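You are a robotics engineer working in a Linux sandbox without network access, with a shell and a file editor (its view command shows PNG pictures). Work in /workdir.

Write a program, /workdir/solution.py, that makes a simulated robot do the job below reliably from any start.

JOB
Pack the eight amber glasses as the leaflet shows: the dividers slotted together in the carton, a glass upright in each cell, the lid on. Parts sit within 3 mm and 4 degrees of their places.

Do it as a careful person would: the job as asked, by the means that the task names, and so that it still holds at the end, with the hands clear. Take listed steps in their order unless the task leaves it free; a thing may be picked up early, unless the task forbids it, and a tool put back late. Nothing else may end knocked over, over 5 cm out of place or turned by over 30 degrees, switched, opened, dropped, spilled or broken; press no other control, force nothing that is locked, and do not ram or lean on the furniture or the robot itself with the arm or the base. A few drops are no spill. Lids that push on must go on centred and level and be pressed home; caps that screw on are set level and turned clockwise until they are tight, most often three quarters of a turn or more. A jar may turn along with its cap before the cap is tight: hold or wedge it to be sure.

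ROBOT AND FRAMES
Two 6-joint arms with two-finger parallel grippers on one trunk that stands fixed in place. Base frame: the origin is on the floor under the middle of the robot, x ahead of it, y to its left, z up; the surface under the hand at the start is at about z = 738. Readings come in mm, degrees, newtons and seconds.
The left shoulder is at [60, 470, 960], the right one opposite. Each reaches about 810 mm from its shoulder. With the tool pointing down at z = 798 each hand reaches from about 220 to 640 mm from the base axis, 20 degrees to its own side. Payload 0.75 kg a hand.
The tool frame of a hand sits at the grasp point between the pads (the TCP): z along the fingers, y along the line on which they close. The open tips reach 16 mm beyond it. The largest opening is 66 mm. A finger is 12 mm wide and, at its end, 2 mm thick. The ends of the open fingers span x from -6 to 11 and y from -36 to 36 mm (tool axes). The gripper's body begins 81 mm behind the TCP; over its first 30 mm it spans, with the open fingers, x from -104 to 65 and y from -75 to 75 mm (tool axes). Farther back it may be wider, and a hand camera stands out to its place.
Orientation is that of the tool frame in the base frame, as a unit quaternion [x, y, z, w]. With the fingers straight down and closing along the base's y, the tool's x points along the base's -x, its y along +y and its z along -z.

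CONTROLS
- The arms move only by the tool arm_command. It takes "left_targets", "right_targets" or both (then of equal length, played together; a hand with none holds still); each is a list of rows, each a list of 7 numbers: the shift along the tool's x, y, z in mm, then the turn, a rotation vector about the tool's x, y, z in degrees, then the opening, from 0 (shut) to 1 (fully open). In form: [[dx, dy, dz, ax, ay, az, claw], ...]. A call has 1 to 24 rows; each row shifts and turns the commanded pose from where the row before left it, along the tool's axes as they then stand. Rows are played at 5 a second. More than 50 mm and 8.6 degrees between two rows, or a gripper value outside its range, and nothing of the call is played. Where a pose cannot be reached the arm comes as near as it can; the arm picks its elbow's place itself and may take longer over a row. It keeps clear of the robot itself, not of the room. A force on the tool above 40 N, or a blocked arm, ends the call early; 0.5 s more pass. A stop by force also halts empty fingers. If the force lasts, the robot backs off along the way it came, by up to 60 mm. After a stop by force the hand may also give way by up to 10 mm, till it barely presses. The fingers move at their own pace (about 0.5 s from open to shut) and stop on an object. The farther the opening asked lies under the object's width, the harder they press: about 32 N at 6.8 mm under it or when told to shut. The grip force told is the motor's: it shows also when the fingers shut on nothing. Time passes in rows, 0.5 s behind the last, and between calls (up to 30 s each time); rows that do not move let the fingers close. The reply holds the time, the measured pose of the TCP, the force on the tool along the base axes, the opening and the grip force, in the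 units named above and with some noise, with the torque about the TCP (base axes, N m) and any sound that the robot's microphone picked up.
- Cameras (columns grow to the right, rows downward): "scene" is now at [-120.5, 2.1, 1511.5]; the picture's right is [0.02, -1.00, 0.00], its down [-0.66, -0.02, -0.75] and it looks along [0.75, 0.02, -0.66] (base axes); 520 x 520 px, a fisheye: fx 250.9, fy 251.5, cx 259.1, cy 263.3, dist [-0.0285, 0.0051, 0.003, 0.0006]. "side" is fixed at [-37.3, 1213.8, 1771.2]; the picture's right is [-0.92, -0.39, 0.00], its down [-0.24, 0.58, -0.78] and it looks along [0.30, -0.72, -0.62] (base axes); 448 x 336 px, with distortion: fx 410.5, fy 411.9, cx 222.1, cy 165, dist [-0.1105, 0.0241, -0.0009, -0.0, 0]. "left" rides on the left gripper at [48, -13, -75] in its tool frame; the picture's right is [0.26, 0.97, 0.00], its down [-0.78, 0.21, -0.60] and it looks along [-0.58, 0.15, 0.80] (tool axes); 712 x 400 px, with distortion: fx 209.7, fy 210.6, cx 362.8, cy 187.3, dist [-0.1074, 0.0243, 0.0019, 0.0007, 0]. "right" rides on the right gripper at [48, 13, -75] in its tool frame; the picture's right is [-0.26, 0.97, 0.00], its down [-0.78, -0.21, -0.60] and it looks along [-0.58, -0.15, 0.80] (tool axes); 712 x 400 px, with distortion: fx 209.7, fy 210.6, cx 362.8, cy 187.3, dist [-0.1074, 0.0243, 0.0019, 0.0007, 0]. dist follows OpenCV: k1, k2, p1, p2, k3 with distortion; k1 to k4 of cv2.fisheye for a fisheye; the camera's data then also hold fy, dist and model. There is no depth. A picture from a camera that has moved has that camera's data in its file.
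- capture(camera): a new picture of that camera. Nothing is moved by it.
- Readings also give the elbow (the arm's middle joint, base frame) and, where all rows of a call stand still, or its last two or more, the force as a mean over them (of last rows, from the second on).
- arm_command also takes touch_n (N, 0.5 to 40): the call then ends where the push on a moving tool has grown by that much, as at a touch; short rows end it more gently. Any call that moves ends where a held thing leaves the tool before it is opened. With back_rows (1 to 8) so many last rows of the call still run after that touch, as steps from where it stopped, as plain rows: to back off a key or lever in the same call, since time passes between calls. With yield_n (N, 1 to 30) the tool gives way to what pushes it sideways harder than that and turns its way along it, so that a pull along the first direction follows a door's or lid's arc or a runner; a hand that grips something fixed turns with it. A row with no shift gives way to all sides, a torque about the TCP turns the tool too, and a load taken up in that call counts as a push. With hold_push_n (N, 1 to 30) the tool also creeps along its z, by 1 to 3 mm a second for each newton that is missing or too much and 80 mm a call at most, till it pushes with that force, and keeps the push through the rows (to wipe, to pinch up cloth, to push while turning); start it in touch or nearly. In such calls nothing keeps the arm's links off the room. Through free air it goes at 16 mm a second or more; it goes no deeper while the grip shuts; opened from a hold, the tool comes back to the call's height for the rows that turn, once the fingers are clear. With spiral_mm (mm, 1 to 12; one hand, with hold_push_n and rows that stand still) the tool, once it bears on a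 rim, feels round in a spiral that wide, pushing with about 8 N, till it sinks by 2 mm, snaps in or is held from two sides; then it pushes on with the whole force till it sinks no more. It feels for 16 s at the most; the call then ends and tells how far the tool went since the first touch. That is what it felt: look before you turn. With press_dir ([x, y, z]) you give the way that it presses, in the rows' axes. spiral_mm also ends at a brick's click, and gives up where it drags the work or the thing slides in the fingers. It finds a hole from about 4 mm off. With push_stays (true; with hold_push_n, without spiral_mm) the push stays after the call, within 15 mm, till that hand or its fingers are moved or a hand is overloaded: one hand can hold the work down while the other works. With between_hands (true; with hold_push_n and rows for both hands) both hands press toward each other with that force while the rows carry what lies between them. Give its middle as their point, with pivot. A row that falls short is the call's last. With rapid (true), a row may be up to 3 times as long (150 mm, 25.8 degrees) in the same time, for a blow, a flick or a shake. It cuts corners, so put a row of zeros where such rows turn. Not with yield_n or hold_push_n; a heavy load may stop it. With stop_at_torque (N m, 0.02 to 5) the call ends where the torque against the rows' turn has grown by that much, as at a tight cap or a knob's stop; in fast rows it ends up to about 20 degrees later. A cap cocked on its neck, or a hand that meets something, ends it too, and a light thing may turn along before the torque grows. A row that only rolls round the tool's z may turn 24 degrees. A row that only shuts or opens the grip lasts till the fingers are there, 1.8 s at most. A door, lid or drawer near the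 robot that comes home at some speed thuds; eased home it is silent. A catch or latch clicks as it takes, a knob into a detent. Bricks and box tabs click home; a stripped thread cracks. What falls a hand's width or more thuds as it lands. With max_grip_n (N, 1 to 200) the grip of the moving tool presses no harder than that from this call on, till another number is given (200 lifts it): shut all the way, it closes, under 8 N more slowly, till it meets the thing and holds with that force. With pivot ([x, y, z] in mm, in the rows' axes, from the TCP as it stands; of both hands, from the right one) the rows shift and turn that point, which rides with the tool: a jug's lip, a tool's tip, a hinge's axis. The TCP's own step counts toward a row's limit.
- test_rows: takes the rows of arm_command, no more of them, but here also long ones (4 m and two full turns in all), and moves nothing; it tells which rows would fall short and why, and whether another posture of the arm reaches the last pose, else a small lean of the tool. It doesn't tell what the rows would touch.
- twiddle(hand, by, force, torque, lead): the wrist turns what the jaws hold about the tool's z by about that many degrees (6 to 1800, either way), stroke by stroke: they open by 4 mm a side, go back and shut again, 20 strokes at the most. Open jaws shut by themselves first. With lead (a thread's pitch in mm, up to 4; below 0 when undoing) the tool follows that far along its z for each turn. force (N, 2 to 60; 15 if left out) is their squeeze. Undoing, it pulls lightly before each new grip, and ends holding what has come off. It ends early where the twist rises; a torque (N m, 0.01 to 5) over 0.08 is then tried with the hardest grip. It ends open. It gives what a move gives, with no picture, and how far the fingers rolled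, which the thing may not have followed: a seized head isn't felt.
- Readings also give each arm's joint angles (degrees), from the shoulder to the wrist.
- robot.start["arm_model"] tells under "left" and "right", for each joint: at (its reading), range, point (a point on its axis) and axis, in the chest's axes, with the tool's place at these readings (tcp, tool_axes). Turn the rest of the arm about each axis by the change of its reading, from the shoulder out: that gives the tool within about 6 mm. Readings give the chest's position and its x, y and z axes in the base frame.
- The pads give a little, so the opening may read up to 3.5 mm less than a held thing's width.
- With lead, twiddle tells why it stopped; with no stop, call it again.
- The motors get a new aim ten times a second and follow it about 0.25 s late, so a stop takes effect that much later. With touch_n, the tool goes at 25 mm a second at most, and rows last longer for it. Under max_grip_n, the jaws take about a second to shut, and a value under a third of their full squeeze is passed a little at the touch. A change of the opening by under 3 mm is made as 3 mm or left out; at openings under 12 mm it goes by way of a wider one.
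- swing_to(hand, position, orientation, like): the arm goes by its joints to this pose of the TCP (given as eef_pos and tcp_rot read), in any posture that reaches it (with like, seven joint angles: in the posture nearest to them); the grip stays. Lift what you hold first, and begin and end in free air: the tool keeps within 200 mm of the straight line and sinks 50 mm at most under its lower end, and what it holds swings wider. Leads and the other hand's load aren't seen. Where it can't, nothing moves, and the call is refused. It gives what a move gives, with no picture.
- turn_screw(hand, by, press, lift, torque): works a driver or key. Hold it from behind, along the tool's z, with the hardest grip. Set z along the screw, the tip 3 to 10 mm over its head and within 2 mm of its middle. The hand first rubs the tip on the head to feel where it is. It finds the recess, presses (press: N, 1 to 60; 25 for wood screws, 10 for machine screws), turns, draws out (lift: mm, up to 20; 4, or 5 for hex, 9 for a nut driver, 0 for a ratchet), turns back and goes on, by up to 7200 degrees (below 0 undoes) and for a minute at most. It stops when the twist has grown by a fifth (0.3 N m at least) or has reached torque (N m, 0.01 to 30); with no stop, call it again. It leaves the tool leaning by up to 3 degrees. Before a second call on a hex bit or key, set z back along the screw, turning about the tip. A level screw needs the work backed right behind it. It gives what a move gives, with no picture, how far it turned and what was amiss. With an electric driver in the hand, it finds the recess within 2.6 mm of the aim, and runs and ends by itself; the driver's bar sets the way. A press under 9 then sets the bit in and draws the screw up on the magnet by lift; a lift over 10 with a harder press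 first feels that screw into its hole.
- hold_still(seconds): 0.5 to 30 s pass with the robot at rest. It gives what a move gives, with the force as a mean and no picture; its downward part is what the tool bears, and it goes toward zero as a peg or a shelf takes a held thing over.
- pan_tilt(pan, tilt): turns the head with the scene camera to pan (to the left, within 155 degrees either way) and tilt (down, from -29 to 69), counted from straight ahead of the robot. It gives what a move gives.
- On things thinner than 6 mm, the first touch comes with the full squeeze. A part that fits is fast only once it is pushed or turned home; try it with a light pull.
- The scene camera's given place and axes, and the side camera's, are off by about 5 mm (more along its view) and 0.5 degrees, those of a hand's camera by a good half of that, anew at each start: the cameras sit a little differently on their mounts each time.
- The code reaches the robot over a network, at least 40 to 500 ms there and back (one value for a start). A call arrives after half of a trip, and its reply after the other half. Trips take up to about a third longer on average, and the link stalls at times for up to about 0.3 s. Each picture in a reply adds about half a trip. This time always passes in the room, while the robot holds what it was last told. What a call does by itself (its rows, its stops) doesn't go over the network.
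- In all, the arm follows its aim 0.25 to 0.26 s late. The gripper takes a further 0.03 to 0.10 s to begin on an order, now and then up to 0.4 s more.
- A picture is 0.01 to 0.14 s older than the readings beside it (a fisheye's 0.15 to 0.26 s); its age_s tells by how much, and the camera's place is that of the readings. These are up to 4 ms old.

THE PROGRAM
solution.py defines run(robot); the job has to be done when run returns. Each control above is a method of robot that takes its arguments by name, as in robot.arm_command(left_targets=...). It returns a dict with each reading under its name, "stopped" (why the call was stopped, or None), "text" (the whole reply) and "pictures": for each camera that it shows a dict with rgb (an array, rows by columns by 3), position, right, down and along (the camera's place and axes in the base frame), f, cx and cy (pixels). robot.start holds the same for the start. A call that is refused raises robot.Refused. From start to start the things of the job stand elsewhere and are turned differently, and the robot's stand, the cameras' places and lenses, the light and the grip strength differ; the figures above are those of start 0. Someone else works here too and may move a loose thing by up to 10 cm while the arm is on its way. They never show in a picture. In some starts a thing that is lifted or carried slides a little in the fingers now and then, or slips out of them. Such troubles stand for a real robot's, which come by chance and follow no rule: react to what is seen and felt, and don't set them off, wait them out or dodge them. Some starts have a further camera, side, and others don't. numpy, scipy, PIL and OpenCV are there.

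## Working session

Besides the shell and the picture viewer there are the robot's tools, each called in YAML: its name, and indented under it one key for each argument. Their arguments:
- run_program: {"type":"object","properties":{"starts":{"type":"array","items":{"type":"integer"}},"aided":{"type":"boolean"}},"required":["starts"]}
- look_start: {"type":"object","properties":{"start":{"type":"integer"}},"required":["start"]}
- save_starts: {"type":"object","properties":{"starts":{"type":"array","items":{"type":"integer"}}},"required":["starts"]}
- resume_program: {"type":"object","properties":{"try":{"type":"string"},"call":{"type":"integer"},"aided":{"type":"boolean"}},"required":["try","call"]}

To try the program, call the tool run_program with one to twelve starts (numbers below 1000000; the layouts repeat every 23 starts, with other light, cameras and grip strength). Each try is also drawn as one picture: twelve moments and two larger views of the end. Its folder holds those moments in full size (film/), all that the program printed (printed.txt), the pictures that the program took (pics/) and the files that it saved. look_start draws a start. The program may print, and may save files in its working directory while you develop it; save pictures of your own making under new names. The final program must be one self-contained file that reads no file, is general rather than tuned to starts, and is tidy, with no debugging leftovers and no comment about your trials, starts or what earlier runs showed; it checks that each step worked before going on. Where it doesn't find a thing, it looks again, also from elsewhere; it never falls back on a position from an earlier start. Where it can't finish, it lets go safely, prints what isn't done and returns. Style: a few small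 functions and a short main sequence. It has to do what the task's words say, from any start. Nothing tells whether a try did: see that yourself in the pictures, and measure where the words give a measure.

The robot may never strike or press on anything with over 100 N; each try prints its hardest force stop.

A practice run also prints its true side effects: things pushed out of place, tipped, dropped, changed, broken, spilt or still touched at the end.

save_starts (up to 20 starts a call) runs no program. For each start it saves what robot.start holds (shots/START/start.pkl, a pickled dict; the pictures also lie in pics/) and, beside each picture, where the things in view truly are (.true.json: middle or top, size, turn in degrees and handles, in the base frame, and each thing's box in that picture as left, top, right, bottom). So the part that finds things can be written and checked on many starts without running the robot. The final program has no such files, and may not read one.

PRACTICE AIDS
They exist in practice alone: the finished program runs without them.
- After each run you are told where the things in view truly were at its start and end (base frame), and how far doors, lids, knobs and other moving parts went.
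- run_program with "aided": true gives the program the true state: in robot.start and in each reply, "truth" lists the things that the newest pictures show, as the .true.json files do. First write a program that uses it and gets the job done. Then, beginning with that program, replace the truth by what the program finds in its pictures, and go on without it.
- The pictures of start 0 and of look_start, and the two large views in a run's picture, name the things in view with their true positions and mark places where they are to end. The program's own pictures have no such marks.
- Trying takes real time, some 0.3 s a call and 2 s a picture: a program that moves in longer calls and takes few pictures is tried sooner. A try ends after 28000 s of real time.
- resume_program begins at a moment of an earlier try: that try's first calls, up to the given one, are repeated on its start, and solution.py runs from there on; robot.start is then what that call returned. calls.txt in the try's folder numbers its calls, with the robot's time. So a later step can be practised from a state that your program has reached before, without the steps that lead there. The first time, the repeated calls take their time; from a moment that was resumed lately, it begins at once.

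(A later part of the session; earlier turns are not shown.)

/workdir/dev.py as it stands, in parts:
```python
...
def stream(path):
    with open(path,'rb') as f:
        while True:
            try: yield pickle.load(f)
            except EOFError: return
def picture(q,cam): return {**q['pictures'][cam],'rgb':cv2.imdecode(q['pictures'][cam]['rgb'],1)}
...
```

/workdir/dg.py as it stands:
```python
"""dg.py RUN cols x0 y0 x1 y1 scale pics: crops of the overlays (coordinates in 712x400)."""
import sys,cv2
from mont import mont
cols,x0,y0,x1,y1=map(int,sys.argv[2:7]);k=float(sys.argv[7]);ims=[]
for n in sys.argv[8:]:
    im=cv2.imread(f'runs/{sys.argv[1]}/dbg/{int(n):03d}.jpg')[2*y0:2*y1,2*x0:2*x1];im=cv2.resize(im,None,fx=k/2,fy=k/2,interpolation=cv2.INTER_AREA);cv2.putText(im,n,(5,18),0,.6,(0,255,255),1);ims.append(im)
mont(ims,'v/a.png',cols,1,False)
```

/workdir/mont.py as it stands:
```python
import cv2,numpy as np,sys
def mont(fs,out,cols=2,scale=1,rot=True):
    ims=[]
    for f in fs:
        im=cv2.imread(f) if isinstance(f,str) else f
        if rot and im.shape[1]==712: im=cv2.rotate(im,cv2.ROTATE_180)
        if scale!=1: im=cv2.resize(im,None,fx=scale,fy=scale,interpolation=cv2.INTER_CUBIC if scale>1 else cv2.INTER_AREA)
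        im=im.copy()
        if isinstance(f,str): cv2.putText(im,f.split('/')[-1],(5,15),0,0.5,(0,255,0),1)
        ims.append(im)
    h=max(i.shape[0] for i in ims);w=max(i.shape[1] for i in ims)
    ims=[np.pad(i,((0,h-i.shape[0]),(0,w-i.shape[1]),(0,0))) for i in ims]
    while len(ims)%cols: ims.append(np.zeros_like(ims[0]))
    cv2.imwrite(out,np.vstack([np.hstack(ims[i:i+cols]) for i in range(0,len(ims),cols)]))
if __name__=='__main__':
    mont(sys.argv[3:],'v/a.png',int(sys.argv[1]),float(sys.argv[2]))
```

run_program:
  starts: [300,301,302,305,308,309,312,315,316,317,319,321]
  aided: true

```text
start 300: the program ran to its end; ended at 1534 s after 607 calls; force stops 0; side effects: none; picture: runs/033_start300/film.png
truly, at the start (base frame, mm): glassware carton middle [423.0, -113.0, 767.0], turned 30.0 degrees; long divider middle [614.0, -373.0, 771.0], turned -2.0 degrees; short divider middle [617.0, -277.0, 771.0], turned -2.0 degrees; short divider middle [616.0, -309.0, 771.0], turned -2.0 degrees; short divider middle [615.0, -341.0, 771.0], turned -2.0 degrees; amber glass middle [647.0, -51.0, 778.0], turned -177.0 degrees; amber glass middle [643.0, 296.0, 778.0], turned 158.0 degrees; amber glass middle [615.0, 123.0, 778.0], turned -139.0 degrees; amber glass middle [466.0, 239.0, 778.0], turned 114.0 degrees; amber glass middle [394.0, 149.0, 778.0], turned -8.0 degrees; amber glass middle [447.0, 77.0, 778.0], turned -177.0 degrees; amber glass middle [616.0, -149.0, 778.0], turned -52.0 degrees; amber glass middle [579.0, 234.0, 778.0], turned 1.0 degrees; carton lid middle [687.0, -498.0, 782.0], turned -2.0 degrees; arrow block middle [465.0, 367.0, 766.0], turned -82.0 degrees; letter f block middle [461.0, 447.0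, 766.0], turned -90.0 degrees
truly, at the end (base frame, mm): glassware carton middle [418.0, -107.0, 767.0], turned 28.0 degrees; long divider middle [419.0, -108.0, 767.0], turned 28.0 degrees; short divider middle [472.0, -79.0, 767.0], turned 119.0 degrees; short divider middle [366.0, -136.0, 767.0], turned 127.0 degrees; short divider middle [419.0, -107.0, 767.0], turned 118.0 degrees; amber glass middle [485.0, 162.0, 757.0], turned 125.0 degrees; amber glass middle [405.0, -150.0, 782.0], turned 175.0 degrees; amber glass middle [460.0, -119.0, 782.0], turned 169.0 degrees; amber glass middle [431.0, -68.0, 782.0], turned 142.0 degrees; amber glass middle [512.0, -92.0, 782.0], turned 30.0 degrees; amber glass middle [353.0, -176.0, 782.0], turned 122.0 degrees; amber glass middle [382.0, -92.0, 785.0], turned 2.0 degrees; amber glass middle [483.0, -39.0, 782.0], turned -30.0 degrees; carton lid middle [344.0, 175.0, 782.0], turned -89.0 degrees; letter f block middle [461.0, 447.0, 766.0], turned -90.0 degrees; letter o block middle [457.0, 527.0, 766.0], turned -88.0 degrees
Trying again: a glass was out of reach.
Trying again: a glass was out of reach.
Trying again: a part keeps catching on its way in.
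Trying again: a part is not where it should be.
Stopping: a part is not where it should be.
Not done: the glasses, checking the dividers, the lid.

start 301: the program ran to its end; ended at 1081 s after 517 calls; force stops 0; side effects: none; picture: runs/033_start301/film.png
truly, at the start (base frame, mm): glassware carton middle [382.0, -92.0, 776.0], turned -3.0 degrees; long divider middle [498.0, -323.0, 780.0], turned -2.0 degrees; short divider middle [502.0, -227.0, 780.0], turned -2.0 degrees; short divider middle [500.0, -259.0, 780.0], turned -2.0 degrees; short divider middle [499.0, -291.0, 780.0], turned -2.0 degrees; amber glass middle [604.0, 301.0, 787.0], turned -55.0 degrees; amber glass middle [619.0, -76.0, 787.0], turned -179.0 degrees; amber glass middle [364.0, 395.0, 787.0], turned 148.0 degrees; amber glass middle [363.0, 252.0, 787.0], turned -138.0 degrees; amber glass middle [650.0, 215.0, 787.0], turned -85.0 degrees; amber glass middle [545.0, 68.0, 787.0], turned -156.0 degrees; amber glass middle [287.0, 88.0, 787.0], turned 105.0 degrees; amber glass middle [521.0, 257.0, 787.0], turned -25.0 degrees; carton lid middle [553.0, -520.0, 791.0], turned -48.0 degrees; letter o block middle [469.0, 612.0, 775.0], turned -96.0 degrees; letter f block middle [463.0, 533.0, 775.0], turned -97.0 degrees
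truly, at the end (base frame, mm): glassware carton middle [383.0, -92.0, 776.0], turned -3.0 degrees; long divider middle [384.0, -92.0, 776.0], turned -3.0 degrees; short divider middle [384.0, -92.0, 776.0], turned 86.0 degrees; short divider middle [444.0, -95.0, 777.0], turned 87.0 degrees; short divider middle [324.0, -88.0, 776.0], turned 87.0 degrees; amber glass middle [352.0, -121.0, 791.0], turned -108.0 degrees; amber glass middle [295.0, -57.0, 791.0], turned 102.0 degrees; amber glass middle [356.0, -62.0, 791.0], turned 45.0 degrees; amber glass middle [415.0, -65.0, 791.0], turned -112.0 degrees; amber glass middle [472.0, -126.0, 791.0], turned -159.0 degrees; amber glass middle [411.0, -124.0, 791.0], turned 159.0 degrees; amber glass middle [476.0, -67.0, 791.0], turned 62.0 degrees; amber glass middle [292.0, -117.0, 791.0], turned -48.0 degrees; carton lid middle [384.0, -91.0, 819.0], turned -3.0 degrees; arrow block middle [458.0, 453.0, 775.0], turned -90.0 degrees; letter f block middle [463.0, 533.0, 775.0], turned -97.0 degrees
Trying again: a glass was out of reach.
Trying again: a glass was out of reach.
The glasses are packed.

start 302: the program ran to its end; ended at 1209 s after 596 calls; force stops 0; side effects: none; picture: runs/033_start302/film.png
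truly, at the start (base frame, mm): glassware carton middle [500.0, -50.0, 766.0], turned -96.0 degrees; long divider middle [502.0, -376.0, 770.0], turned -3.0 degrees; short divider middle [507.0, -281.0, 770.0], turned -3.0 degrees; short divider middle [505.0, -313.0, 770.0], turned -3.0 degrees; short divider middle [504.0, -344.0, 770.0], turned -3.0 degrees; amber glass middle [614.0, -43.0, 776.0], turned 88.0 degrees; amber glass middle [540.0, 186.0, 776.0], turned 125.0 degrees; amber glass middle [663.0, 25.0, 776.0], turned 81.0 degrees; amber glass middle [664.0, 142.0, 776.0], turned -92.0 degrees; amber glass middle [673.0, -170.0, 776.0], turned 138.0 degrees; amber glass middle [424.0, 369.0, 776.0], turned -74.0 degrees; amber glass middle [372.0, -110.0, 776.0], turned 108.0 degrees; amber glass middle [566.0, 293.0, 776.0], turned 29.0 degrees; carton lid middle [539.0, -564.0, 781.0], turned -82.0 degrees; slotted block middle [504.0, -329.0, 747.0], turned -3.0 degrees; arrow block middle [508.0, 413.0, 765.0], turned -92.0 degrees
truly, at the end (base frame, mm): glassware carton middle [319.0, -57.0, 766.0], turned -90.0 degrees; long divider middle [319.0, -57.0, 766.0], turned 90.0 degrees; short divider middle [319.0, -57.0, 766.0], turned 0.0 degrees; short divider middle [319.0, 3.0, 766.0], turned 1.0 degrees; short divider middle [320.0, -117.0, 766.0], turned 0.0 degrees; amber glass middle [291.0, -147.0, 780.0], turned -3.0 degrees; amber glass middle [351.0, -147.0, 780.0], turned 47.0 degrees; amber glass middle [289.0, 33.0, 780.0], turned 138.0 degrees; amber glass middle [288.0, -26.0, 780.0], turned -157.0 degrees; amber glass middle [350.0, 34.0, 780.0], turned -142.0 degrees; amber glass middle [289.0, -88.0, 780.0], turned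 -114.0 degrees; amber glass middle [348.0, -27.0, 780.0], turned 66.0 degrees; amber glass middle [350.0, -86.0, 780.0], turned -16.0 degrees; carton lid middle [319.0, -58.0, 809.0], turned 90.0 degrees; arrow block middle [508.0, 413.0, 765.0], turned -92.0 degrees; letter f block middle [517.0, 493.0, 765.0], turned -99.0 degrees
Trying again: a part is not where it should be.
Trying again: the left arm was stopped: stopped in row 4 (left hand): the held thing left the tool; the commanded pose is now the measured one.
Trying again: a glass was out of reach.
The glasses are packed.

start 305: the program ran to its end; ended at 1277 s after 595 calls; force stops 0; side effects: none; picture: runs/033_start305/film.png
truly, at the start (base frame, mm): glassware carton middle [483.0, -11.0, 764.0], turned -90.0 degrees; long divider middle [471.0, -288.0, 768.0], turned -2.0 degrees; short divider middle [474.0, -192.0, 768.0], turned -2.0 degrees; short divider middle [473.0, -224.0, 768.0], turned -2.0 degrees; short divider middle [472.0, -256.0, 768.0], turned -2.0 degrees; amber glass middle [339.0, -54.0, 774.0], turned 68.0 degrees; amber glass middle [706.0, 318.0, 774.0], turned -124.0 degrees; amber glass middle [322.0, 263.0, 774.0], turned -78.0 degrees; amber glass middle [454.0, 160.0, 774.0], turned -13.0 degrees; amber glass middle [575.0, 191.0, 774.0], turned 39.0 degrees; amber glass middle [678.0, 126.0, 774.0], turned 31.0 degrees; amber glass middle [607.0, -36.0, 774.0], turned -52.0 degrees; amber glass middle [386.0, 335.0, 774.0], turned -33.0 degrees; carton lid middle [529.0, -468.0, 779.0], turned -153.0 degrees; slotted block middle [472.0, -240.0, 745.0], turned -2.0 degrees; arrow block middle [430.0, 489.0, 763.0], turned -85.0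 degrees
truly, at the end (base frame, mm): glassware carton middle [314.0, -40.0, 764.0], turned -89.0 degrees; long divider middle [314.0, -40.0, 764.0], turned 91.0 degrees; short divider middle [314.0, -40.0, 764.0], turned 1.0 degrees; short divider middle [316.0, -100.0, 764.0], turned 1.0 degrees; short divider middle [313.0, 21.0, 764.0], turned 0.0 degrees; amber glass middle [285.0, -131.0, 778.0], turned 89.0 degrees; amber glass middle [345.0, -129.0, 778.0], turned -173.0 degrees; amber glass middle [283.0, -10.0, 778.0], turned -86.0 degrees; amber glass middle [342.0, 51.0, 778.0], turned -32.0 degrees; amber glass middle [344.0, -68.0, 778.0], turned 12.0 degrees; amber glass middle [282.0, 50.0, 778.0], turned -117.0 degrees; amber glass middle [343.0, -9.0, 778.0], turned -111.0 degrees; amber glass middle [285.0, -70.0, 778.0], turned -52.0 degrees; carton lid middle [314.0, -41.0, 807.0], turned -89.0 degrees; arrow block middle [430.0, 489.0, 763.0], turned -85.0 degrees; letter f block middle [429.0, 569.0, 763.0], turned -93.0 degrees
Trying again: a glass was out of reach.
The glasses are packed.

start 308: the program ran to its end; ended at 1229 s after 600 calls; force stops 0; side effects: none; picture: runs/033_start308/film.png
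truly, at the start (base frame, mm): glassware carton middle [581.0, -108.0, 771.0], turned -168.0 degrees; long divider middle [547.0, -328.0, 775.0], turned 2.0 degrees; short divider middle [544.0, -233.0, 775.0], turned 2.0 degrees; short divider middle [545.0, -264.0, 775.0], turned 2.0 degrees; short divider middle [546.0, -296.0, 775.0], turned 2.0 degrees; amber glass middle [425.0, 359.0, 781.0], turned 17.0 degrees; amber glass middle [504.0, 123.0, 781.0], turned -37.0 degrees; amber glass middle [722.0, 292.0, 781.0], turned -125.0 degrees; amber glass middle [552.0, 26.0, 781.0], turned -91.0 degrees; amber glass middle [565.0, 281.0, 781.0], turned -154.0 degrees; amber glass middle [627.0, 194.0, 781.0], turned -118.0 degrees; amber glass middle [645.0, 105.0, 781.0], turned 88.0 degrees; amber glass middle [324.0, 71.0, 781.0], turned 50.0 degrees; carton lid middle [468.0, -527.0, 786.0], turned 52.0 degrees; letter o block middle [442.0, 604.0, 770.0], turned -89.0 degrees; slotted block middle [546.0, -280.0, 752.0], turned 2.0 degrees
truly, at the end (base frame, mm): glassware carton middle [312.0, -104.0, 771.0], turned -91.0 degrees; long divider middle [312.0, -104.0, 771.0], turned 90.0 degrees; short divider middle [312.0, -44.0, 771.0], turned -1.0 degrees; short divider middle [311.0, -164.0, 771.0], turned -1.0 degrees; short divider middle [312.0, -104.0, 771.0], turned 0.0 degrees; amber glass middle [282.0, -134.0, 785.0], turned -63.0 degrees; amber glass middle [343.0, -15.0, 785.0], turned -59.0 degrees; amber glass middle [341.0, -195.0, 785.0], turned -155.0 degrees; amber glass middle [341.0, -74.0, 785.0], turned -102.0 degrees; amber glass middle [281.0, -194.0, 785.0], turned 106.0 degrees; amber glass middle [342.0, -135.0, 785.0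], turned -148.0 degrees; amber glass middle [282.0, -14.0, 785.0], turned 107.0 degrees; amber glass middle [281.0, -73.0, 785.0], turned 80.0 degrees; carton lid middle [313.0, -105.0, 814.0], turned -91.0 degrees; arrow block middle [448.0, 445.0, 770.0], turned -83.0 degrees; letter f block middle [445.0, 525.0, 770.0], turned -91.0 degrees
Trying again: a glass was out of reach.
The glasses are packed.

start 309: the program ran to its end; ended at 1257 s after 536 calls; force stops 0; side effects: none; picture: runs/033_start309/film.png
truly, at the start (base frame, mm): glassware carton middle [431.0, -88.0, 772.0], turned -8.0 degrees; long divider middle [525.0, -335.0, 776.0], turned 4.0 degrees; short divider middle [519.0, -239.0, 776.0], turned 4.0 degrees; short divider middle [521.0, -271.0, 776.0], turned 4.0 degrees; short divider middle [523.0, -303.0, 776.0], turned 4.0 degrees; amber glass middle [638.0, 45.0, 782.0], turned -18.0 degrees; amber glass middle [567.0, 139.0, 782.0], turned -140.0 degrees; amber glass middle [467.0, 160.0, 782.0], turned -82.0 degrees; amber glass middle [493.0, 84.0, 782.0], turned 128.0 degrees; amber glass middle [583.0, 239.0, 782.0], turned 19.0 degrees; amber glass middle [655.0, 166.0, 782.0], turned 133.0 degrees; amber glass middle [644.0, -95.0, 782.0], turned 95.0 degrees; amber glass middle [406.0, 313.0, 782.0], turned -14.0 degrees; carton lid middle [619.0, -503.0, 787.0], turned -158.0 degrees; slotted block middle [522.0, -287.0, 753.0], turned 4.0 degrees; arrow block middle [477.0, 426.0, 771.0], turned -85.0 degrees
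truly, at the end (base frame, mm): glassware carton middle [312.0, -57.0, 772.0], turned 90.0 degrees; long divider middle [313.0, -56.0, 772.0], turned 90.0 degrees; short divider middle [312.0, -56.0, 772.0], turned 0.0 degrees; short divider middle [313.0, 4.0, 772.0], turned -1.0 degrees; short divider middle [313.0, -117.0, 772.0], turned -1.0 degrees; amber glass middle [282.0, 34.0, 786.0], turned -61.0 degrees; amber glass middle [342.0, -27.0, 786.0], turned -161.0 degrees; amber glass middle [282.0, -147.0, 786.0], turned -143.0 degrees; amber glass middle [341.0, -87.0, 786.0], turned 107.0 degrees; amber glass middle [341.0, 33.0, 786.0], turned -22.0 degrees; amber glass middle [341.0, -148.0, 786.0], turned 91.0 degrees; amber glass middle [281.0, -87.0, 786.0], turned 45.0 degrees; amber glass middle [282.0, -26.0, 786.0], turned -46.0 degrees; carton lid middle [313.0, -58.0, 815.0], turned -90.0 degrees; arrow block middle [477.0, 426.0, 771.0], turned -85.0 degrees; letter f block middle [476.0, 506.0, 771.0], turned -92.0 degrees
Trying again: a glass was out of reach.
The glasses are packed.

start 312: the program ran to its end; ended at 1538 s after 586 calls; force stops 0; side effects: none; picture: runs/033_start312/film.png
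truly, at the start (base frame, mm): glassware carton middle [492.0, 13.0, 778.0], turned -91.0 degrees; long divider middle [435.0, -274.0, 782.0], turned 14.0 degrees; short divider middle [412.0, -181.0, 782.0], turned 14.0 degrees; short divider middle [420.0, -212.0, 782.0], turned 14.0 degrees; short divider middle [428.0, -243.0, 782.0], turned 14.0 degrees; amber glass middle [652.0, -151.0, 788.0], turned -131.0 degrees; amber glass middle [612.0, 55.0, 788.0], turned 27.0 degrees; amber glass middle [375.0, 334.0, 788.0], turned -11.0 degrees; amber glass middle [335.0, 60.0, 788.0], turned 163.0 degrees; amber glass middle [434.0, 210.0, 788.0], turned -99.0 degrees; amber glass middle [584.0, 342.0, 788.0], turned 64.0 degrees; amber glass middle [486.0, 440.0, 788.0], turned 27.0 degrees; amber glass middle [292.0, 217.0, 788.0], turned -55.0 degrees; carton lid middle [527.0, -467.0, 793.0], turned 66.0 degrees; slotted block middle [424.0, -228.0, 759.0], turned 14.0 degrees; arrow block middle [450.0, 513.0, 777.0], turned -86.0 degrees
truly, at the end (base frame, mm): glassware carton middle [389.0, -53.0, 778.0], turned -164.0 degrees; long divider middle [390.0, -52.0, 778.0], turned 16.0 degrees; short divider middle [390.0, -53.0, 778.0], turned 106.0 degrees; short divider middle [332.0, -69.0, 778.0], turned 106.0 degrees; short divider middle [447.0, -36.0, 778.0], turned 106.0 degrees; amber glass middle [428.0, -73.0, 792.0], turned -96.0 degrees; amber glass middle [294.0, -49.0, 792.0], turned 20.0 degrees; amber glass middle [352.0, -33.0, 792.0], turned -36.0 degrees; amber glass middle [310.0, -106.0, 792.0], turned 148.0 degrees; amber glass middle [368.0, -90.0, 792.0], turned -146.0 degrees; amber glass middle [485.0, -58.0, 792.0],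 turned -11.0 degrees; amber glass middle [467.0, 0.0, 792.0], turned -29.0 degrees; amber glass middle [409.0, -16.0, 792.0], turned -49.0 degrees; carton lid middle [390.0, -51.0, 821.0], turned -164.0 degrees; arrow block middle [450.0, 513.0, 777.0], turned -86.0 degrees; letter f block middle [451.0, 593.0, 777.0], turned -94.0 degrees
Trying again: a part is not where it should be.
Trying again: a glass was out of reach.
Trying again: a glass was out of reach.
The glasses are packed.

start 315: the program ran to its end; ended at 1412 s after 568 calls; force stops 0; side effects: none; picture: runs/033_start315/film.png
truly, at the start (base frame, mm): glassware carton middle [426.0, 14.0, 769.0], turned 8.0 degrees; long divider middle [612.0, -297.0, 773.0], turned 9.0 degrees; short divider middle [596.0, -203.0, 773.0], turned 9.0 degrees; short divider middle [602.0, -234.0, 773.0], turned 9.0 degrees; short divider middle [607.0, -266.0, 773.0], turned 9.0 degrees; amber glass middle [714.0, -122.0, 780.0], turned 117.0 degrees; amber glass middle [453.0, 321.0, 780.0], turned 174.0 degrees; amber glass middle [325.0, 174.0, 780.0], turned 66.0 degrees; amber glass middle [526.0, 295.0, 780.0], turned 143.0 degrees; amber glass middle [629.0, 194.0, 780.0], turned -158.0 degrees; amber glass middle [651.0, 336.0, 780.0], turned -92.0 degrees; amber glass middle [609.0, -89.0, 780.0], turned 78.0 degrees; amber glass middle [320.0, 304.0, 780.0], turned -43.0 degrees; carton lid middle [469.0, -457.0, 784.0], turned 5.0 degrees; arrow block middle [423.0, 458.0, 768.0], turned -80.0 degrees; letter u block middle [532.0, 468.0, 768.0], turned -89.0 degrees
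truly, at the end (base frame, mm): glassware carton middle [308.0, -58.0, 769.0], turned 90.0 degrees; long divider middle [308.0, -58.0, 769.0], turned 90.0 degrees; short divider middle [308.0, -58.0, 769.0], turned 0.0 degrees; short divider middle [307.0, -117.0, 769.0], turned 0.0 degrees; short divider middle [308.0, 2.0, 769.0], turned 0.0 degrees; amber glass middle [278.0, 33.0, 784.0], turned 150.0 degrees; amber glass middle [337.0, 32.0, 784.0], turned 134.0 degrees; amber glass middle [277.0, -149.0, 784.0], turned 96.0 degrees; amber glass middle [338.0, -28.0, 784.0], turned 123.0 degrees; amber glass middle [337.0, -150.0, 784.0], turned -168.0 degrees; amber glass middle [340.0, -88.0, 784.0], turned -142.0 degrees; amber glass middle [277.0, -88.0, 784.0], turned 18.0 degrees; amber glass middle [278.0, -28.0, 784.0], turned -63.0 degrees; carton lid middle [309.0, -57.0, 812.0], turned 90.0 degrees; arrow block middle [423.0, 458.0, 768.0], turned -80.0 degrees; letter f block middle [415.0, 538.0, 768.0], turned -88.0 degrees
Trying again: a glass was out of reach.
The glasses are packed.

start 316: the program ran to its end; ended at 1107 s after 537 calls; force stops 0; side effects: none; picture: runs/033_start316/film.png
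truly, at the start (base frame, mm): glassware carton middle [507.0, 3.0, 774.0], turned -3.0 degrees; long divider middle [510.0, -258.0, 778.0], turned 2.0 degrees; short divider middle [506.0, -162.0, 778.0], turned 2.0 degrees; short divider middle [507.0, -194.0, 778.0], turned 2.0 degrees; short divider middle [509.0, -226.0, 778.0], turned 2.0 degrees; amber glass middle [657.0, 388.0, 784.0], turned 25.0 degrees; amber glass middle [594.0, 124.0, 784.0], turned 31.0 degrees; amber glass middle [297.0, 295.0, 784.0], turned 120.0 degrees; amber glass middle [440.0, 140.0, 784.0], turned 70.0 degrees; amber glass middle [684.0, 211.0, 784.0], turned -138.0 degrees; amber glass middle [507.0, 242.0, 784.0], turned -14.0 degrees; amber glass middle [530.0, 169.0, 784.0], turned 89.0 degrees; amber glass middle [341.0, 171.0, 784.0], turned -8.0 degrees; carton lid middle [539.0, -432.0, 789.0], turned -34.0 degrees; arrow block middle [472.0, 446.0, 773.0], turned -87.0 degrees; letter u block middle [582.0, 442.0, 773.0], turned -96.0 degrees
truly, at the end (base frame, mm): glassware carton middle [322.0, -58.0, 774.0], turned 90.0 degrees; long divider middle [323.0, -58.0, 774.0], turned 90.0 degrees; short divider middle [322.0, -58.0, 774.0], turned 0.0 degrees; short divider middle [322.0, 2.0, 774.0], turned 0.0 degrees; short divider middle [323.0, -118.0, 774.0], turned 0.0 degrees; amber glass middle [352.0, -87.0, 788.0], turned -26.0 degrees; amber glass middle [352.0, -147.0, 788.0], turned 30.0 degrees; amber glass middle [290.0, -28.0, 788.0], turned 120.0 degrees; amber glass middle [351.0, -28.0, 788.0], turned 59.0 degrees; amber glass middle [291.0, 33.0, 788.0], turned -146.0 degrees; amber glass middle [290.0, -149.0, 788.0], turned -24.0 degrees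; amber glass middle [351.0, 33.0, 788.0], turned 69.0 degrees; amber glass middle [290.0, -88.0, 788.0], turned 32.0 degrees; carton lid middle [322.0, -59.0, 817.0], turned 90.0 degrees; arrow block middle [472.0, 446.0, 773.0], turned -87.0 degrees; letter f block middle [475.0, 526.0, 773.0], turned -95.0 degrees
Trying again: a glass was out of reach.
Trying again: a glass was out of reach.
The glasses are packed.

start 317: the program ran to its end; ended at 1145 s after 514 calls; force stops 0; side effects: none; picture: runs/033_start317/film.png
truly, at the start (base frame, mm): glassware carton middle [407.0, -84.0, 762.0], turned -163.0 degrees; long divider middle [535.0, -315.0, 766.0], turned -4.0 degrees; short divider middle [541.0, -219.0, 766.0], turned -4.0 degrees; short divider middle [539.0, -251.0, 766.0], turned -4.0 degrees; short divider middle [537.0, -283.0, 766.0], turned -4.0 degrees; amber glass middle [456.0, 187.0, 772.0], turned 95.0 degrees; amber glass middle [547.0, 234.0, 772.0], turned -155.0 degrees; amber glass middle [730.0, 305.0, 772.0], turned 91.0 degrees; amber glass middle [689.0, -73.0, 772.0], turned 135.0 degrees; amber glass middle [650.0, 307.0, 772.0], turned 99.0 degrees; amber glass middle [516.0, 390.0, 772.0], turned -163.0 degrees; amber glass middle [349.0, 296.0, 772.0], turned 94.0 degrees; amber glass middle [584.0, 91.0, 772.0], turned -159.0 degrees; carton lid middle [599.0, -496.0, 777.0], turned 174.0 degrees; arrow block middle [454.0, 459.0, 761.0], turned -84.0 degrees
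truly, at the end (base frame, mm): glassware carton middle [410.0, -82.0, 762.0], turned -163.0 degrees; long divider middle [410.0, -82.0, 762.0], turned 16.0 degrees; short divider middle [410.0, -82.0, 762.0], turned 107.0 degrees; short divider middle [468.0, -65.0, 762.0], turned 108.0 degrees; short divider middle [352.0, -98.0, 762.0], turned 108.0 degrees; amber glass middle [488.0, -28.0, 776.0], turned 52.0 degrees; amber glass middle [391.0, -120.0, 776.0], turned -138.0 degrees; amber glass middle [507.0, -86.0, 776.0], turned 46.0 degrees; amber glass middle [315.0, -78.0, 776.0], turned 107.0 degrees; amber glass middle [447.0, -102.0, 776.0], turned 85.0 degrees; amber glass middle [431.0, -45.0, 776.0], turned 140.0 degrees; amber glass middle [373.0, -61.0, 776.0], turned 132.0 degrees; amber glass middle [332.0, -137.0, 776.0], turned -176.0 degrees; carton lid middle [411.0, -81.0, 805.0], turned -163.0 degrees; arrow block middle [454.0, 459.0, 761.0], turned -84.0 degrees; letter f block middle [452.0, 539.0, 761.0], turned -92.0 degrees
Trying again: a part is not where it should be.
Trying again: a glass was out of reach.
The glasses are packed.

start 319: the program ran to its end; ended at 1335 s after 629 calls; force stops 0; side effects: none; picture: runs/033_start319/film.png
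truly, at the start (base frame, mm): glassware carton middle [486.0, -33.0, 762.0], turned -85.0 degrees; long divider middle [585.0, -304.0, 766.0], turned -12.0 degrees; short divider middle [605.0, -210.0, 766.0], turned -12.0 degrees; short divider middle [598.0, -241.0, 766.0], turned -12.0 degrees; short divider middle [592.0, -272.0, 766.0], turned -12.0 degrees; amber glass middle [610.0, 19.0, 772.0], turned 106.0 degrees; amber glass middle [418.0, 267.0, 772.0], turned -6.0 degrees; amber glass middle [551.0, 168.0, 772.0], turned 163.0 degrees; amber glass middle [610.0, 244.0, 772.0], turned 100.0 degrees; amber glass middle [328.0, 46.0, 772.0], turned -141.0 degrees; amber glass middle [636.0, 385.0, 772.0], turned -26.0 degrees; amber glass middle [629.0, -80.0, 772.0], turned 140.0 degrees; amber glass middle [303.0, 137.0, 772.0], turned -19.0 degrees; carton lid middle [628.0, -493.0, 777.0], turned 26.0 degrees; arrow block middle [422.0, 483.0, 761.0], turned -84.0 degrees
truly, at the end (base frame, mm): glassware carton middle [373.0, -85.0, 762.0], turned 180.0 degrees; long divider middle [373.0, -84.0, 762.0], turned 0.0 degrees; short divider middle [373.0, -85.0, 762.0], turned 90.0 degrees; short divider middle [313.0, -84.0, 762.0], turned 90.0 degrees; short divider middle [434.0, -84.0, 762.0], turned 90.0 degrees; amber glass middle [283.0, -55.0, 776.0], turned 112.0 degrees; amber glass middle [404.0, -56.0, 776.0], turned -12.0 degrees; amber glass middle [463.0, -116.0, 776.0], turned -149.0 degrees; amber glass middle [342.0, -115.0, 776.0], turned 33.0 degrees; amber glass middle [463.0, -56.0, 776.0], turned -152.0 degrees; amber glass middle [283.0, -115.0, 776.0], turned -56.0 degrees; amber glass middle [404.0, -116.0, 776.0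], turned 76.0 degrees; amber glass middle [343.0, -56.0, 776.0], turned -19.0 degrees; carton lid middle [374.0, -84.0, 805.0], turned 0.0 degrees; arrow block middle [422.0, 483.0, 761.0], turned -84.0 degrees; letter f block middle [421.0, 563.0, 761.0], turned -92.0 degrees
Trying again: a part is not where it should be.
Trying again: the right arm was stopped: stopped in row 5 (right hand): the held thing left the tool; the commanded pose is now the measured one.
Trying again: the left arm was stopped: stopped in row 5 (left hand): the held thing left the tool; the commanded pose is now the measured one.
Trying again: a glass was out of reach.
Trying again: a glass was out of reach.
The glasses are packed.

start 321: the program ran to its end; ended at 2630 s after 1231 calls; force stops 0; side effects: none; picture: runs/033_start321/film.png
truly, at the start (base frame, mm): glassware carton middle [544.0, -146.0, 762.0], turned 88.0 degrees; long divider middle [574.0, -449.0, 766.0], turned 1.0 degrees; short divider middle [573.0, -353.0, 766.0], turned 1.0 degrees; short divider middle [573.0, -385.0, 766.0], turned 1.0 degrees; short divider middle [574.0, -417.0, 766.0], turned 1.0 degrees; amber glass middle [570.0, 41.0, 772.0], turned 132.0 degrees; amber glass middle [352.0, 40.0, 772.0], turned 91.0 degrees; amber glass middle [699.0, 107.0, 772.0], turned -148.0 degrees; amber glass middle [487.0, 54.0, 772.0], turned -74.0 degrees; amber glass middle [610.0, 236.0, 772.0], turned -103.0 degrees; amber glass middle [474.0, 190.0, 772.0], turned 8.0 degrees; amber glass middle [315.0, -139.0, 772.0], turned -61.0 degrees; amber glass middle [680.0, -194.0, 772.0], turned 174.0 degrees; carton lid middle [566.0, -569.0, 777.0], turned -8.0 degrees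; slotted block middle [574.0, -401.0, 743.0], turned 1.0 degrees; arrow block middle [481.0, 326.0, 761.0], turned -87.0 degrees
truly, at the end (base frame, mm): glassware carton middle [403.0, -80.0, 762.0], turned -3.0 degrees; long divider middle [404.0, -63.0, 738.0], turned -7.0 degrees; short divider middle [404.0, -81.0, 766.0], turned 87.0 degrees; short divider middle [317.0, -77.0, 742.0], turned 88.0 degrees; short divider middle [573.0, -417.0, 766.0], turned 1.0 degrees; amber glass middle [570.0, 41.0, 772.0], turned 132.0 degrees; amber glass middle [352.0, 40.0, 772.0], turned 91.0 degrees; amber glass middle [699.0, 107.0, 772.0], turned -148.0 degrees; amber glass middle [487.0, 54.0, 772.0], turned -74.0 degrees; amber glass middle [610.0, 236.0, 772.0], turned -103.0 degrees; amber glass middle [474.0, 190.0, 772.0], turned 8.0 degrees; amber glass middle [351.0, 173.0, 772.0], turned -78.0 degrees; amber glass middle [680.0, -194.0, 772.0], turned 174.0 degrees; carton lid middle [566.0, -569.0, 777.0], turned -8.0 degrees; letter f block middle [483.0, 406.0, 761.0], turned -94.0 degrees; letter o block middle [484.0, 486.0, 761.0], turned -93.0 degrees
Trying again: the fingers missed a part.
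Stopping: a part does not stay in its place.
Not done: the short dividers, the glasses, checking the dividers, the lid.
```

```bash
cd /workdir; awk -F'[][|]' '$2>=55 && $2<=175' runs/033_start321/log.txt | cut -c1-210 | head -80
```

```text
[58|17]  see carton 64 e95,78 g70
[58|17] END [.5 .1 .1 0 0 .2] TRUE [-1 3 0.] 0
[60|19] == CARRY long right cost 1.3 slant 0 [576.5 -444.2] [375.5 -90]
[62|20]  see l78 block 43 e50,34 [-.1 -.2 0 0 0 .1] long 52 e83,69 [-.2 -.5 0 -.6 0 .1] s40 s42 s63
[64|21]  see l71 block 42 e54,37 [0 0 0 0 0 0.] long 44 e79,62 [0 .3 0 .4 0 0] s56 s58 s60
[65|21]  settle [.8 -.8 .6]
[65|21] at [-.8 -.9 -.6 -.1 -.1 0]
[66|21] grip 2.9
[71|23]  see carton 58/61 e190,156,154 long 29/52 e116,87,80 [.2 0 .6 0 -.4 0]
[71|23] offset [4.6 -.5 140 .2 .3 .6]
[75|23]  settle [3.8 -1.3 2.4] [-.4 -2.1 0] [.1 .7 1.4]
[77|25]  see carton 75/63 e208,172,175 long 27/62 e123,89,87 [-.4 0 -.7 0 .5 0] g71
[77|25] offset [.5 -.7 62.4 -.1 -.7 -.2]
[80|27]  see carton 77/63 e209,176,176 long 28/51 e109,76,74 [-.2 0 .3 0 .2 0] g73
[80|27] offset [1.2 -1 46.2 -.2 -.1 .2]
[83|29]  see carton 74/59 e200,165,165 long 27/45 e90,61,50 [-.1 0 .6 0 .1 0] g67
[83|29] offset [1.3 -.4 11.4 0 -.2 0]
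[85|29]  settle [-2 -1.3 -1.9] [.1 1.4 .6]
[86|29] down [-1 -1.8 .5 -.1 .3 0]
[92|31]  see c61 c58 long 35/36 e104,70,76 [0 .1 0 -.2 -.1 -.1]
[92|31] END [-1 -1.9 0 .2 .1 -.1] TRUE [1 1 0.] 0
[96|32]  see carton 51 e82,65 long 36 e65,45 [0 -.2 0 0 0 0]
[98|33]  see carton 59 e95,77 long 44 e69,59 [0 -.2 0 0 0 -.1]
[101|34]  see carton 55 e85,67 long 40 e62,48 [0 0 0 0 0 0.]
[103|35]  see carton 54 e84,67 long 39 e67,51 [-.1 -.1 0 0 0 0]
[103|35] INSPECT l[-.7 -1.6]-.2=[-1 -1.]-0
[104|36] == CARRY short right cost 2.1 slant 10 [573.9 -347.7] [375.4 -90.2]
[107|37]  see l88 block 55 e79,63 [-.1 0 0 0 0 -.1] s50 s37 short 35 e51,39 [-.1 -.1 0 -.2 0 -.5]
[109|38]  see l73 block 43 e66,48 [0 .1 .1 0 0 0] s49 s51 short 38 e56,41 [-.1 0 0 -.1 0 .3]
[110|38]  settle [-.4 -.7 .1]
[110|38] at [.4 -.7 -.2 -.1 -.2 0]
[111|38] grip 2.9
[117|40]  see carton 64/52 e184,150,149 long 40/39 e129,93,97 [0 0 -.1 0 0 0] short 40/44 e113,83,85 [-3 .1 -2.6 0 3.8 0]
[117|40] offset [2.6 3.6 138.4 4 .1 .1]
[124|40]  settle [1.4 -.9 .7] [1.4 -.2 .3] [1.1 0 -1.1] [.8 -1.1 .6] [.7 .6 1] [-.1 -.2 .7]
[126|42]  see carton 77/51 e197,164,164 long 53/41 e143,112,101 [0 0 -.1 0 0 0] short 36/40 e89,56,53 [-2.3 0 -3.4 0 3.6 0]
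[126|42] offset [.5 2.4 58.1 3.7 .2 .1]
[129|42]  settle [-1.2 .5 .5] [1.1 -.1 -.2] [-.2 -.1 -.4]
[131|44]  see carton 74/50 e196,161,161 long 58/43 e152,118,118 [0 0 0 0 0 -0.] short 26/50 e91,50,53 [-.5 0 -.3 0 1.3 0]
[131|44] offset [.3 1.2 60.2 1.5 0 -.2]
[135|44]  settle [.3 -2.3 -.1] [-.5 .9 .4] [.1 .8 1] [.6 .4 -.5]
[137|46]  see carton 75/51 e197,163,163 long 60/41 e154,119,118 [0 0 -.1 0 0 0] short 26/48 e91,57,57 [0 0 .1 0 .3 0]
[137|46] offset [-.4 -.3 60.7 .5 -.1 -.1]
[140|48]  see carton 80/52 e202,167,167 long 62/43 e156,127,122 [0 0 0 0 0 -0.] short 34/41 e86,56,36 [-.4 0 .6 0 -.2 0]
[140|48] offset [-1.1 -.7 47.5 -.2 .1 -.2]
[143|50]  see carton 72/53 e195,161,167 long SLID 28/50 e-37,70,83 [.8 6.3 -.2 -.2 0 -.3] short 26/41 e65,22,24 [-.5 .1 -.1 .1 .5 .1]
[143|50] offset [-2.7 -.6 24 -.6 .5 .3]
[145|50]  settle [-.1 .7 .2]
[147|52]  see carton 76/50 e197,164,164 long SLID 5/9 e-218,-117,-117 [0 0 0 0 0 0.] short 35/50 e107,76,76 [1 -.1 -.3 0 -.7 0]
[147|52] offset [1.4 .2 60.7 -.7 -.2 .2]
[150|52]  settle [.9 -.9 -1.7] [.5 .4 1.2] [0 .4 -.5]
[152|54]  see carton 73/49 e193,157,158 long SLID 8/6 e-238,-123,-123 [0 0 0 0 0 0.] short 32/51 e104,76,73 [.4 -.1 -.2 -.1 -.2 0]
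[152|54] offset [.4 -.3 60.3 0 0 -.3]
[155|56]  see carton 78/49 e196,162,162 long SLID 7/4 e-178,-149,-149 [0 0 0 0 0 0.] short 28/58 e99,59,64 [.5 0 .6 -.1 -.6 0]
[155|56] offset [-.3 -.2 47.7 -.7 .1 -.1]
[158|58]  see carton 75/50 e194,161,160 long SLID 3/4 e-290,-231,-231 [0 0 0 0 0 0.] short 32/31 e64,31,31 [-.1 0 -.3 0 .4 0]
[158|58] offset [2.1 -1.7 15.6 .4 -.2 .1]
[159|58]  settle [-.7 1.1 .8]
[160|58] down [-.7 -2.4 2.9 -.4 .2 -.2]
[165|60]  see c61 c50 l5 l4 short 71/26 e127,99,81 [0 .2 3 -.9 .1 .2]
[165|60] END [-.5 -1 3 .1 .9 .1] TRUE [1 0 4.] 0
[166|61] == CARRY short right cost 1.5 slant 10 [378.6 -87] [378.1 -88]
[169|62]  see carton 56 e95,78 l3 short 44 e66,52 [0 -.7 0 -.3 0 -.1]
[171|63]  see carton 79 e116,99 l4 short 57 e82,68 [0 .3 0 .3 -.1 0] g35
[172|63]  settle [-.6 .2 -.7]
[172|63] at [-.1 .6 .7 -.2 0 .1]
[173|63] grip 2.9
```

```bash
cd /workdir; python3 dg.py 033_start321 2 200 150 520 400 2 46 48 50 52 47 49
```

```text
(no output)
```

View /workdir/v/a.png

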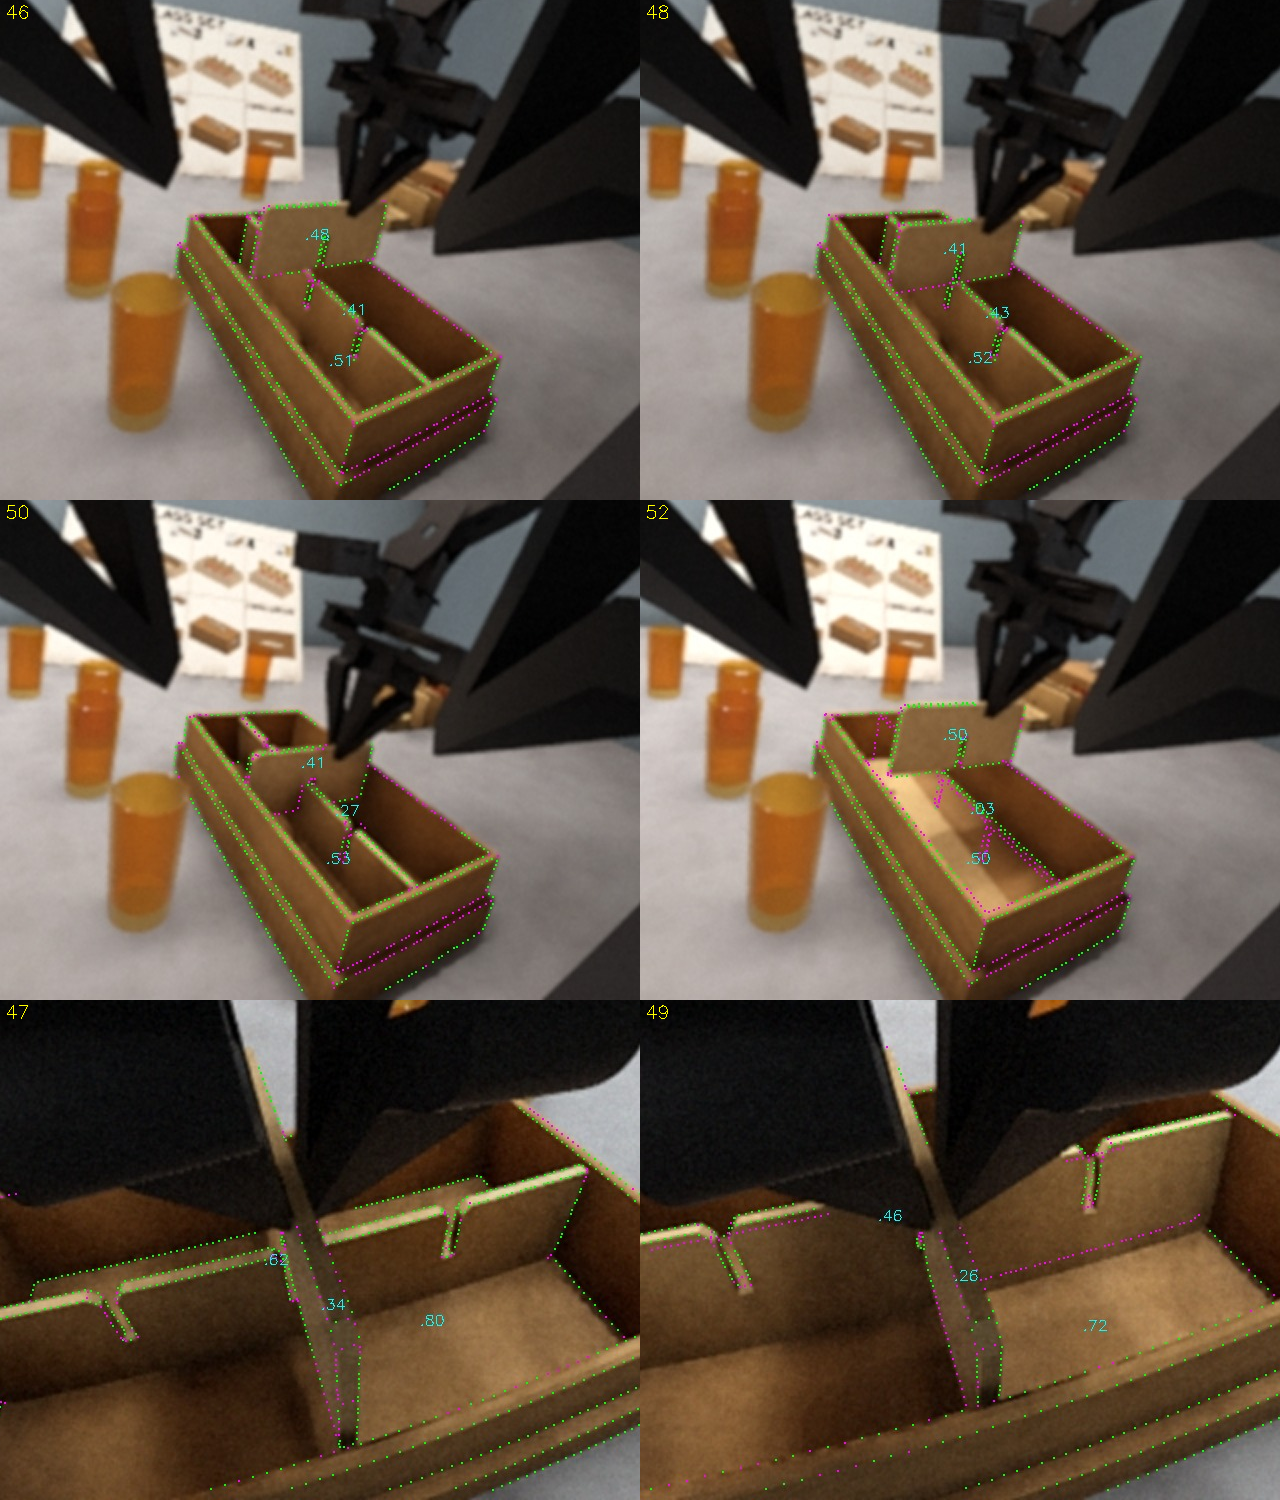

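```bash
cd /workdir; export OPENBLAS_NUM_THREADS=1; python3 - <<'E'
import dev,cv2,core
from mont import mont
ims={}
for sn in dev.stream('runs/033_start321/snaps.pkl'):
    if sn[0] in(47,48,49,50):
        im=cv2.rotate(dev.picture(sn[3],sn[2])['rgb'][...,::-1],cv2.ROTATE_180)
        x,y,w,h=(320,245,90,75) if sn[2]=='left' else (280,230,180,150)
        im=cv2.resize(im[y:y+h,x:x+w],(600,500),interpolation=cv2.INTER_CUBIC);ims[sn[0]]=cv2.convertScaleAbs(im,alpha=1.7)
    if sn[0]>50: break
mont([ims[k] for k in(47,49,48,50)],'v/a.png',2,1,False)
L=list(dev.stream('runs/033_start321/calls.pkl'))
for n in (135,138,141,144): print(n,L[n][2]['right_eef_pos'],L[n][2]['right_ft_force'],len(L[n][1]['right_targets']))
E
```

```text
135 [375.7, -112.6, 851.6] [0.4, -0.1, 4.3] 11
138 [375.4, -111.9, 837.6] [0.8, 1.0, 4.9] 8
141 [377.2, -110.6, 813.9] [-5.0, -5.0, 13.9] 17
144 [378.7, -111.8, 857.3] [0.9, 1.2, -6.6] 13
```

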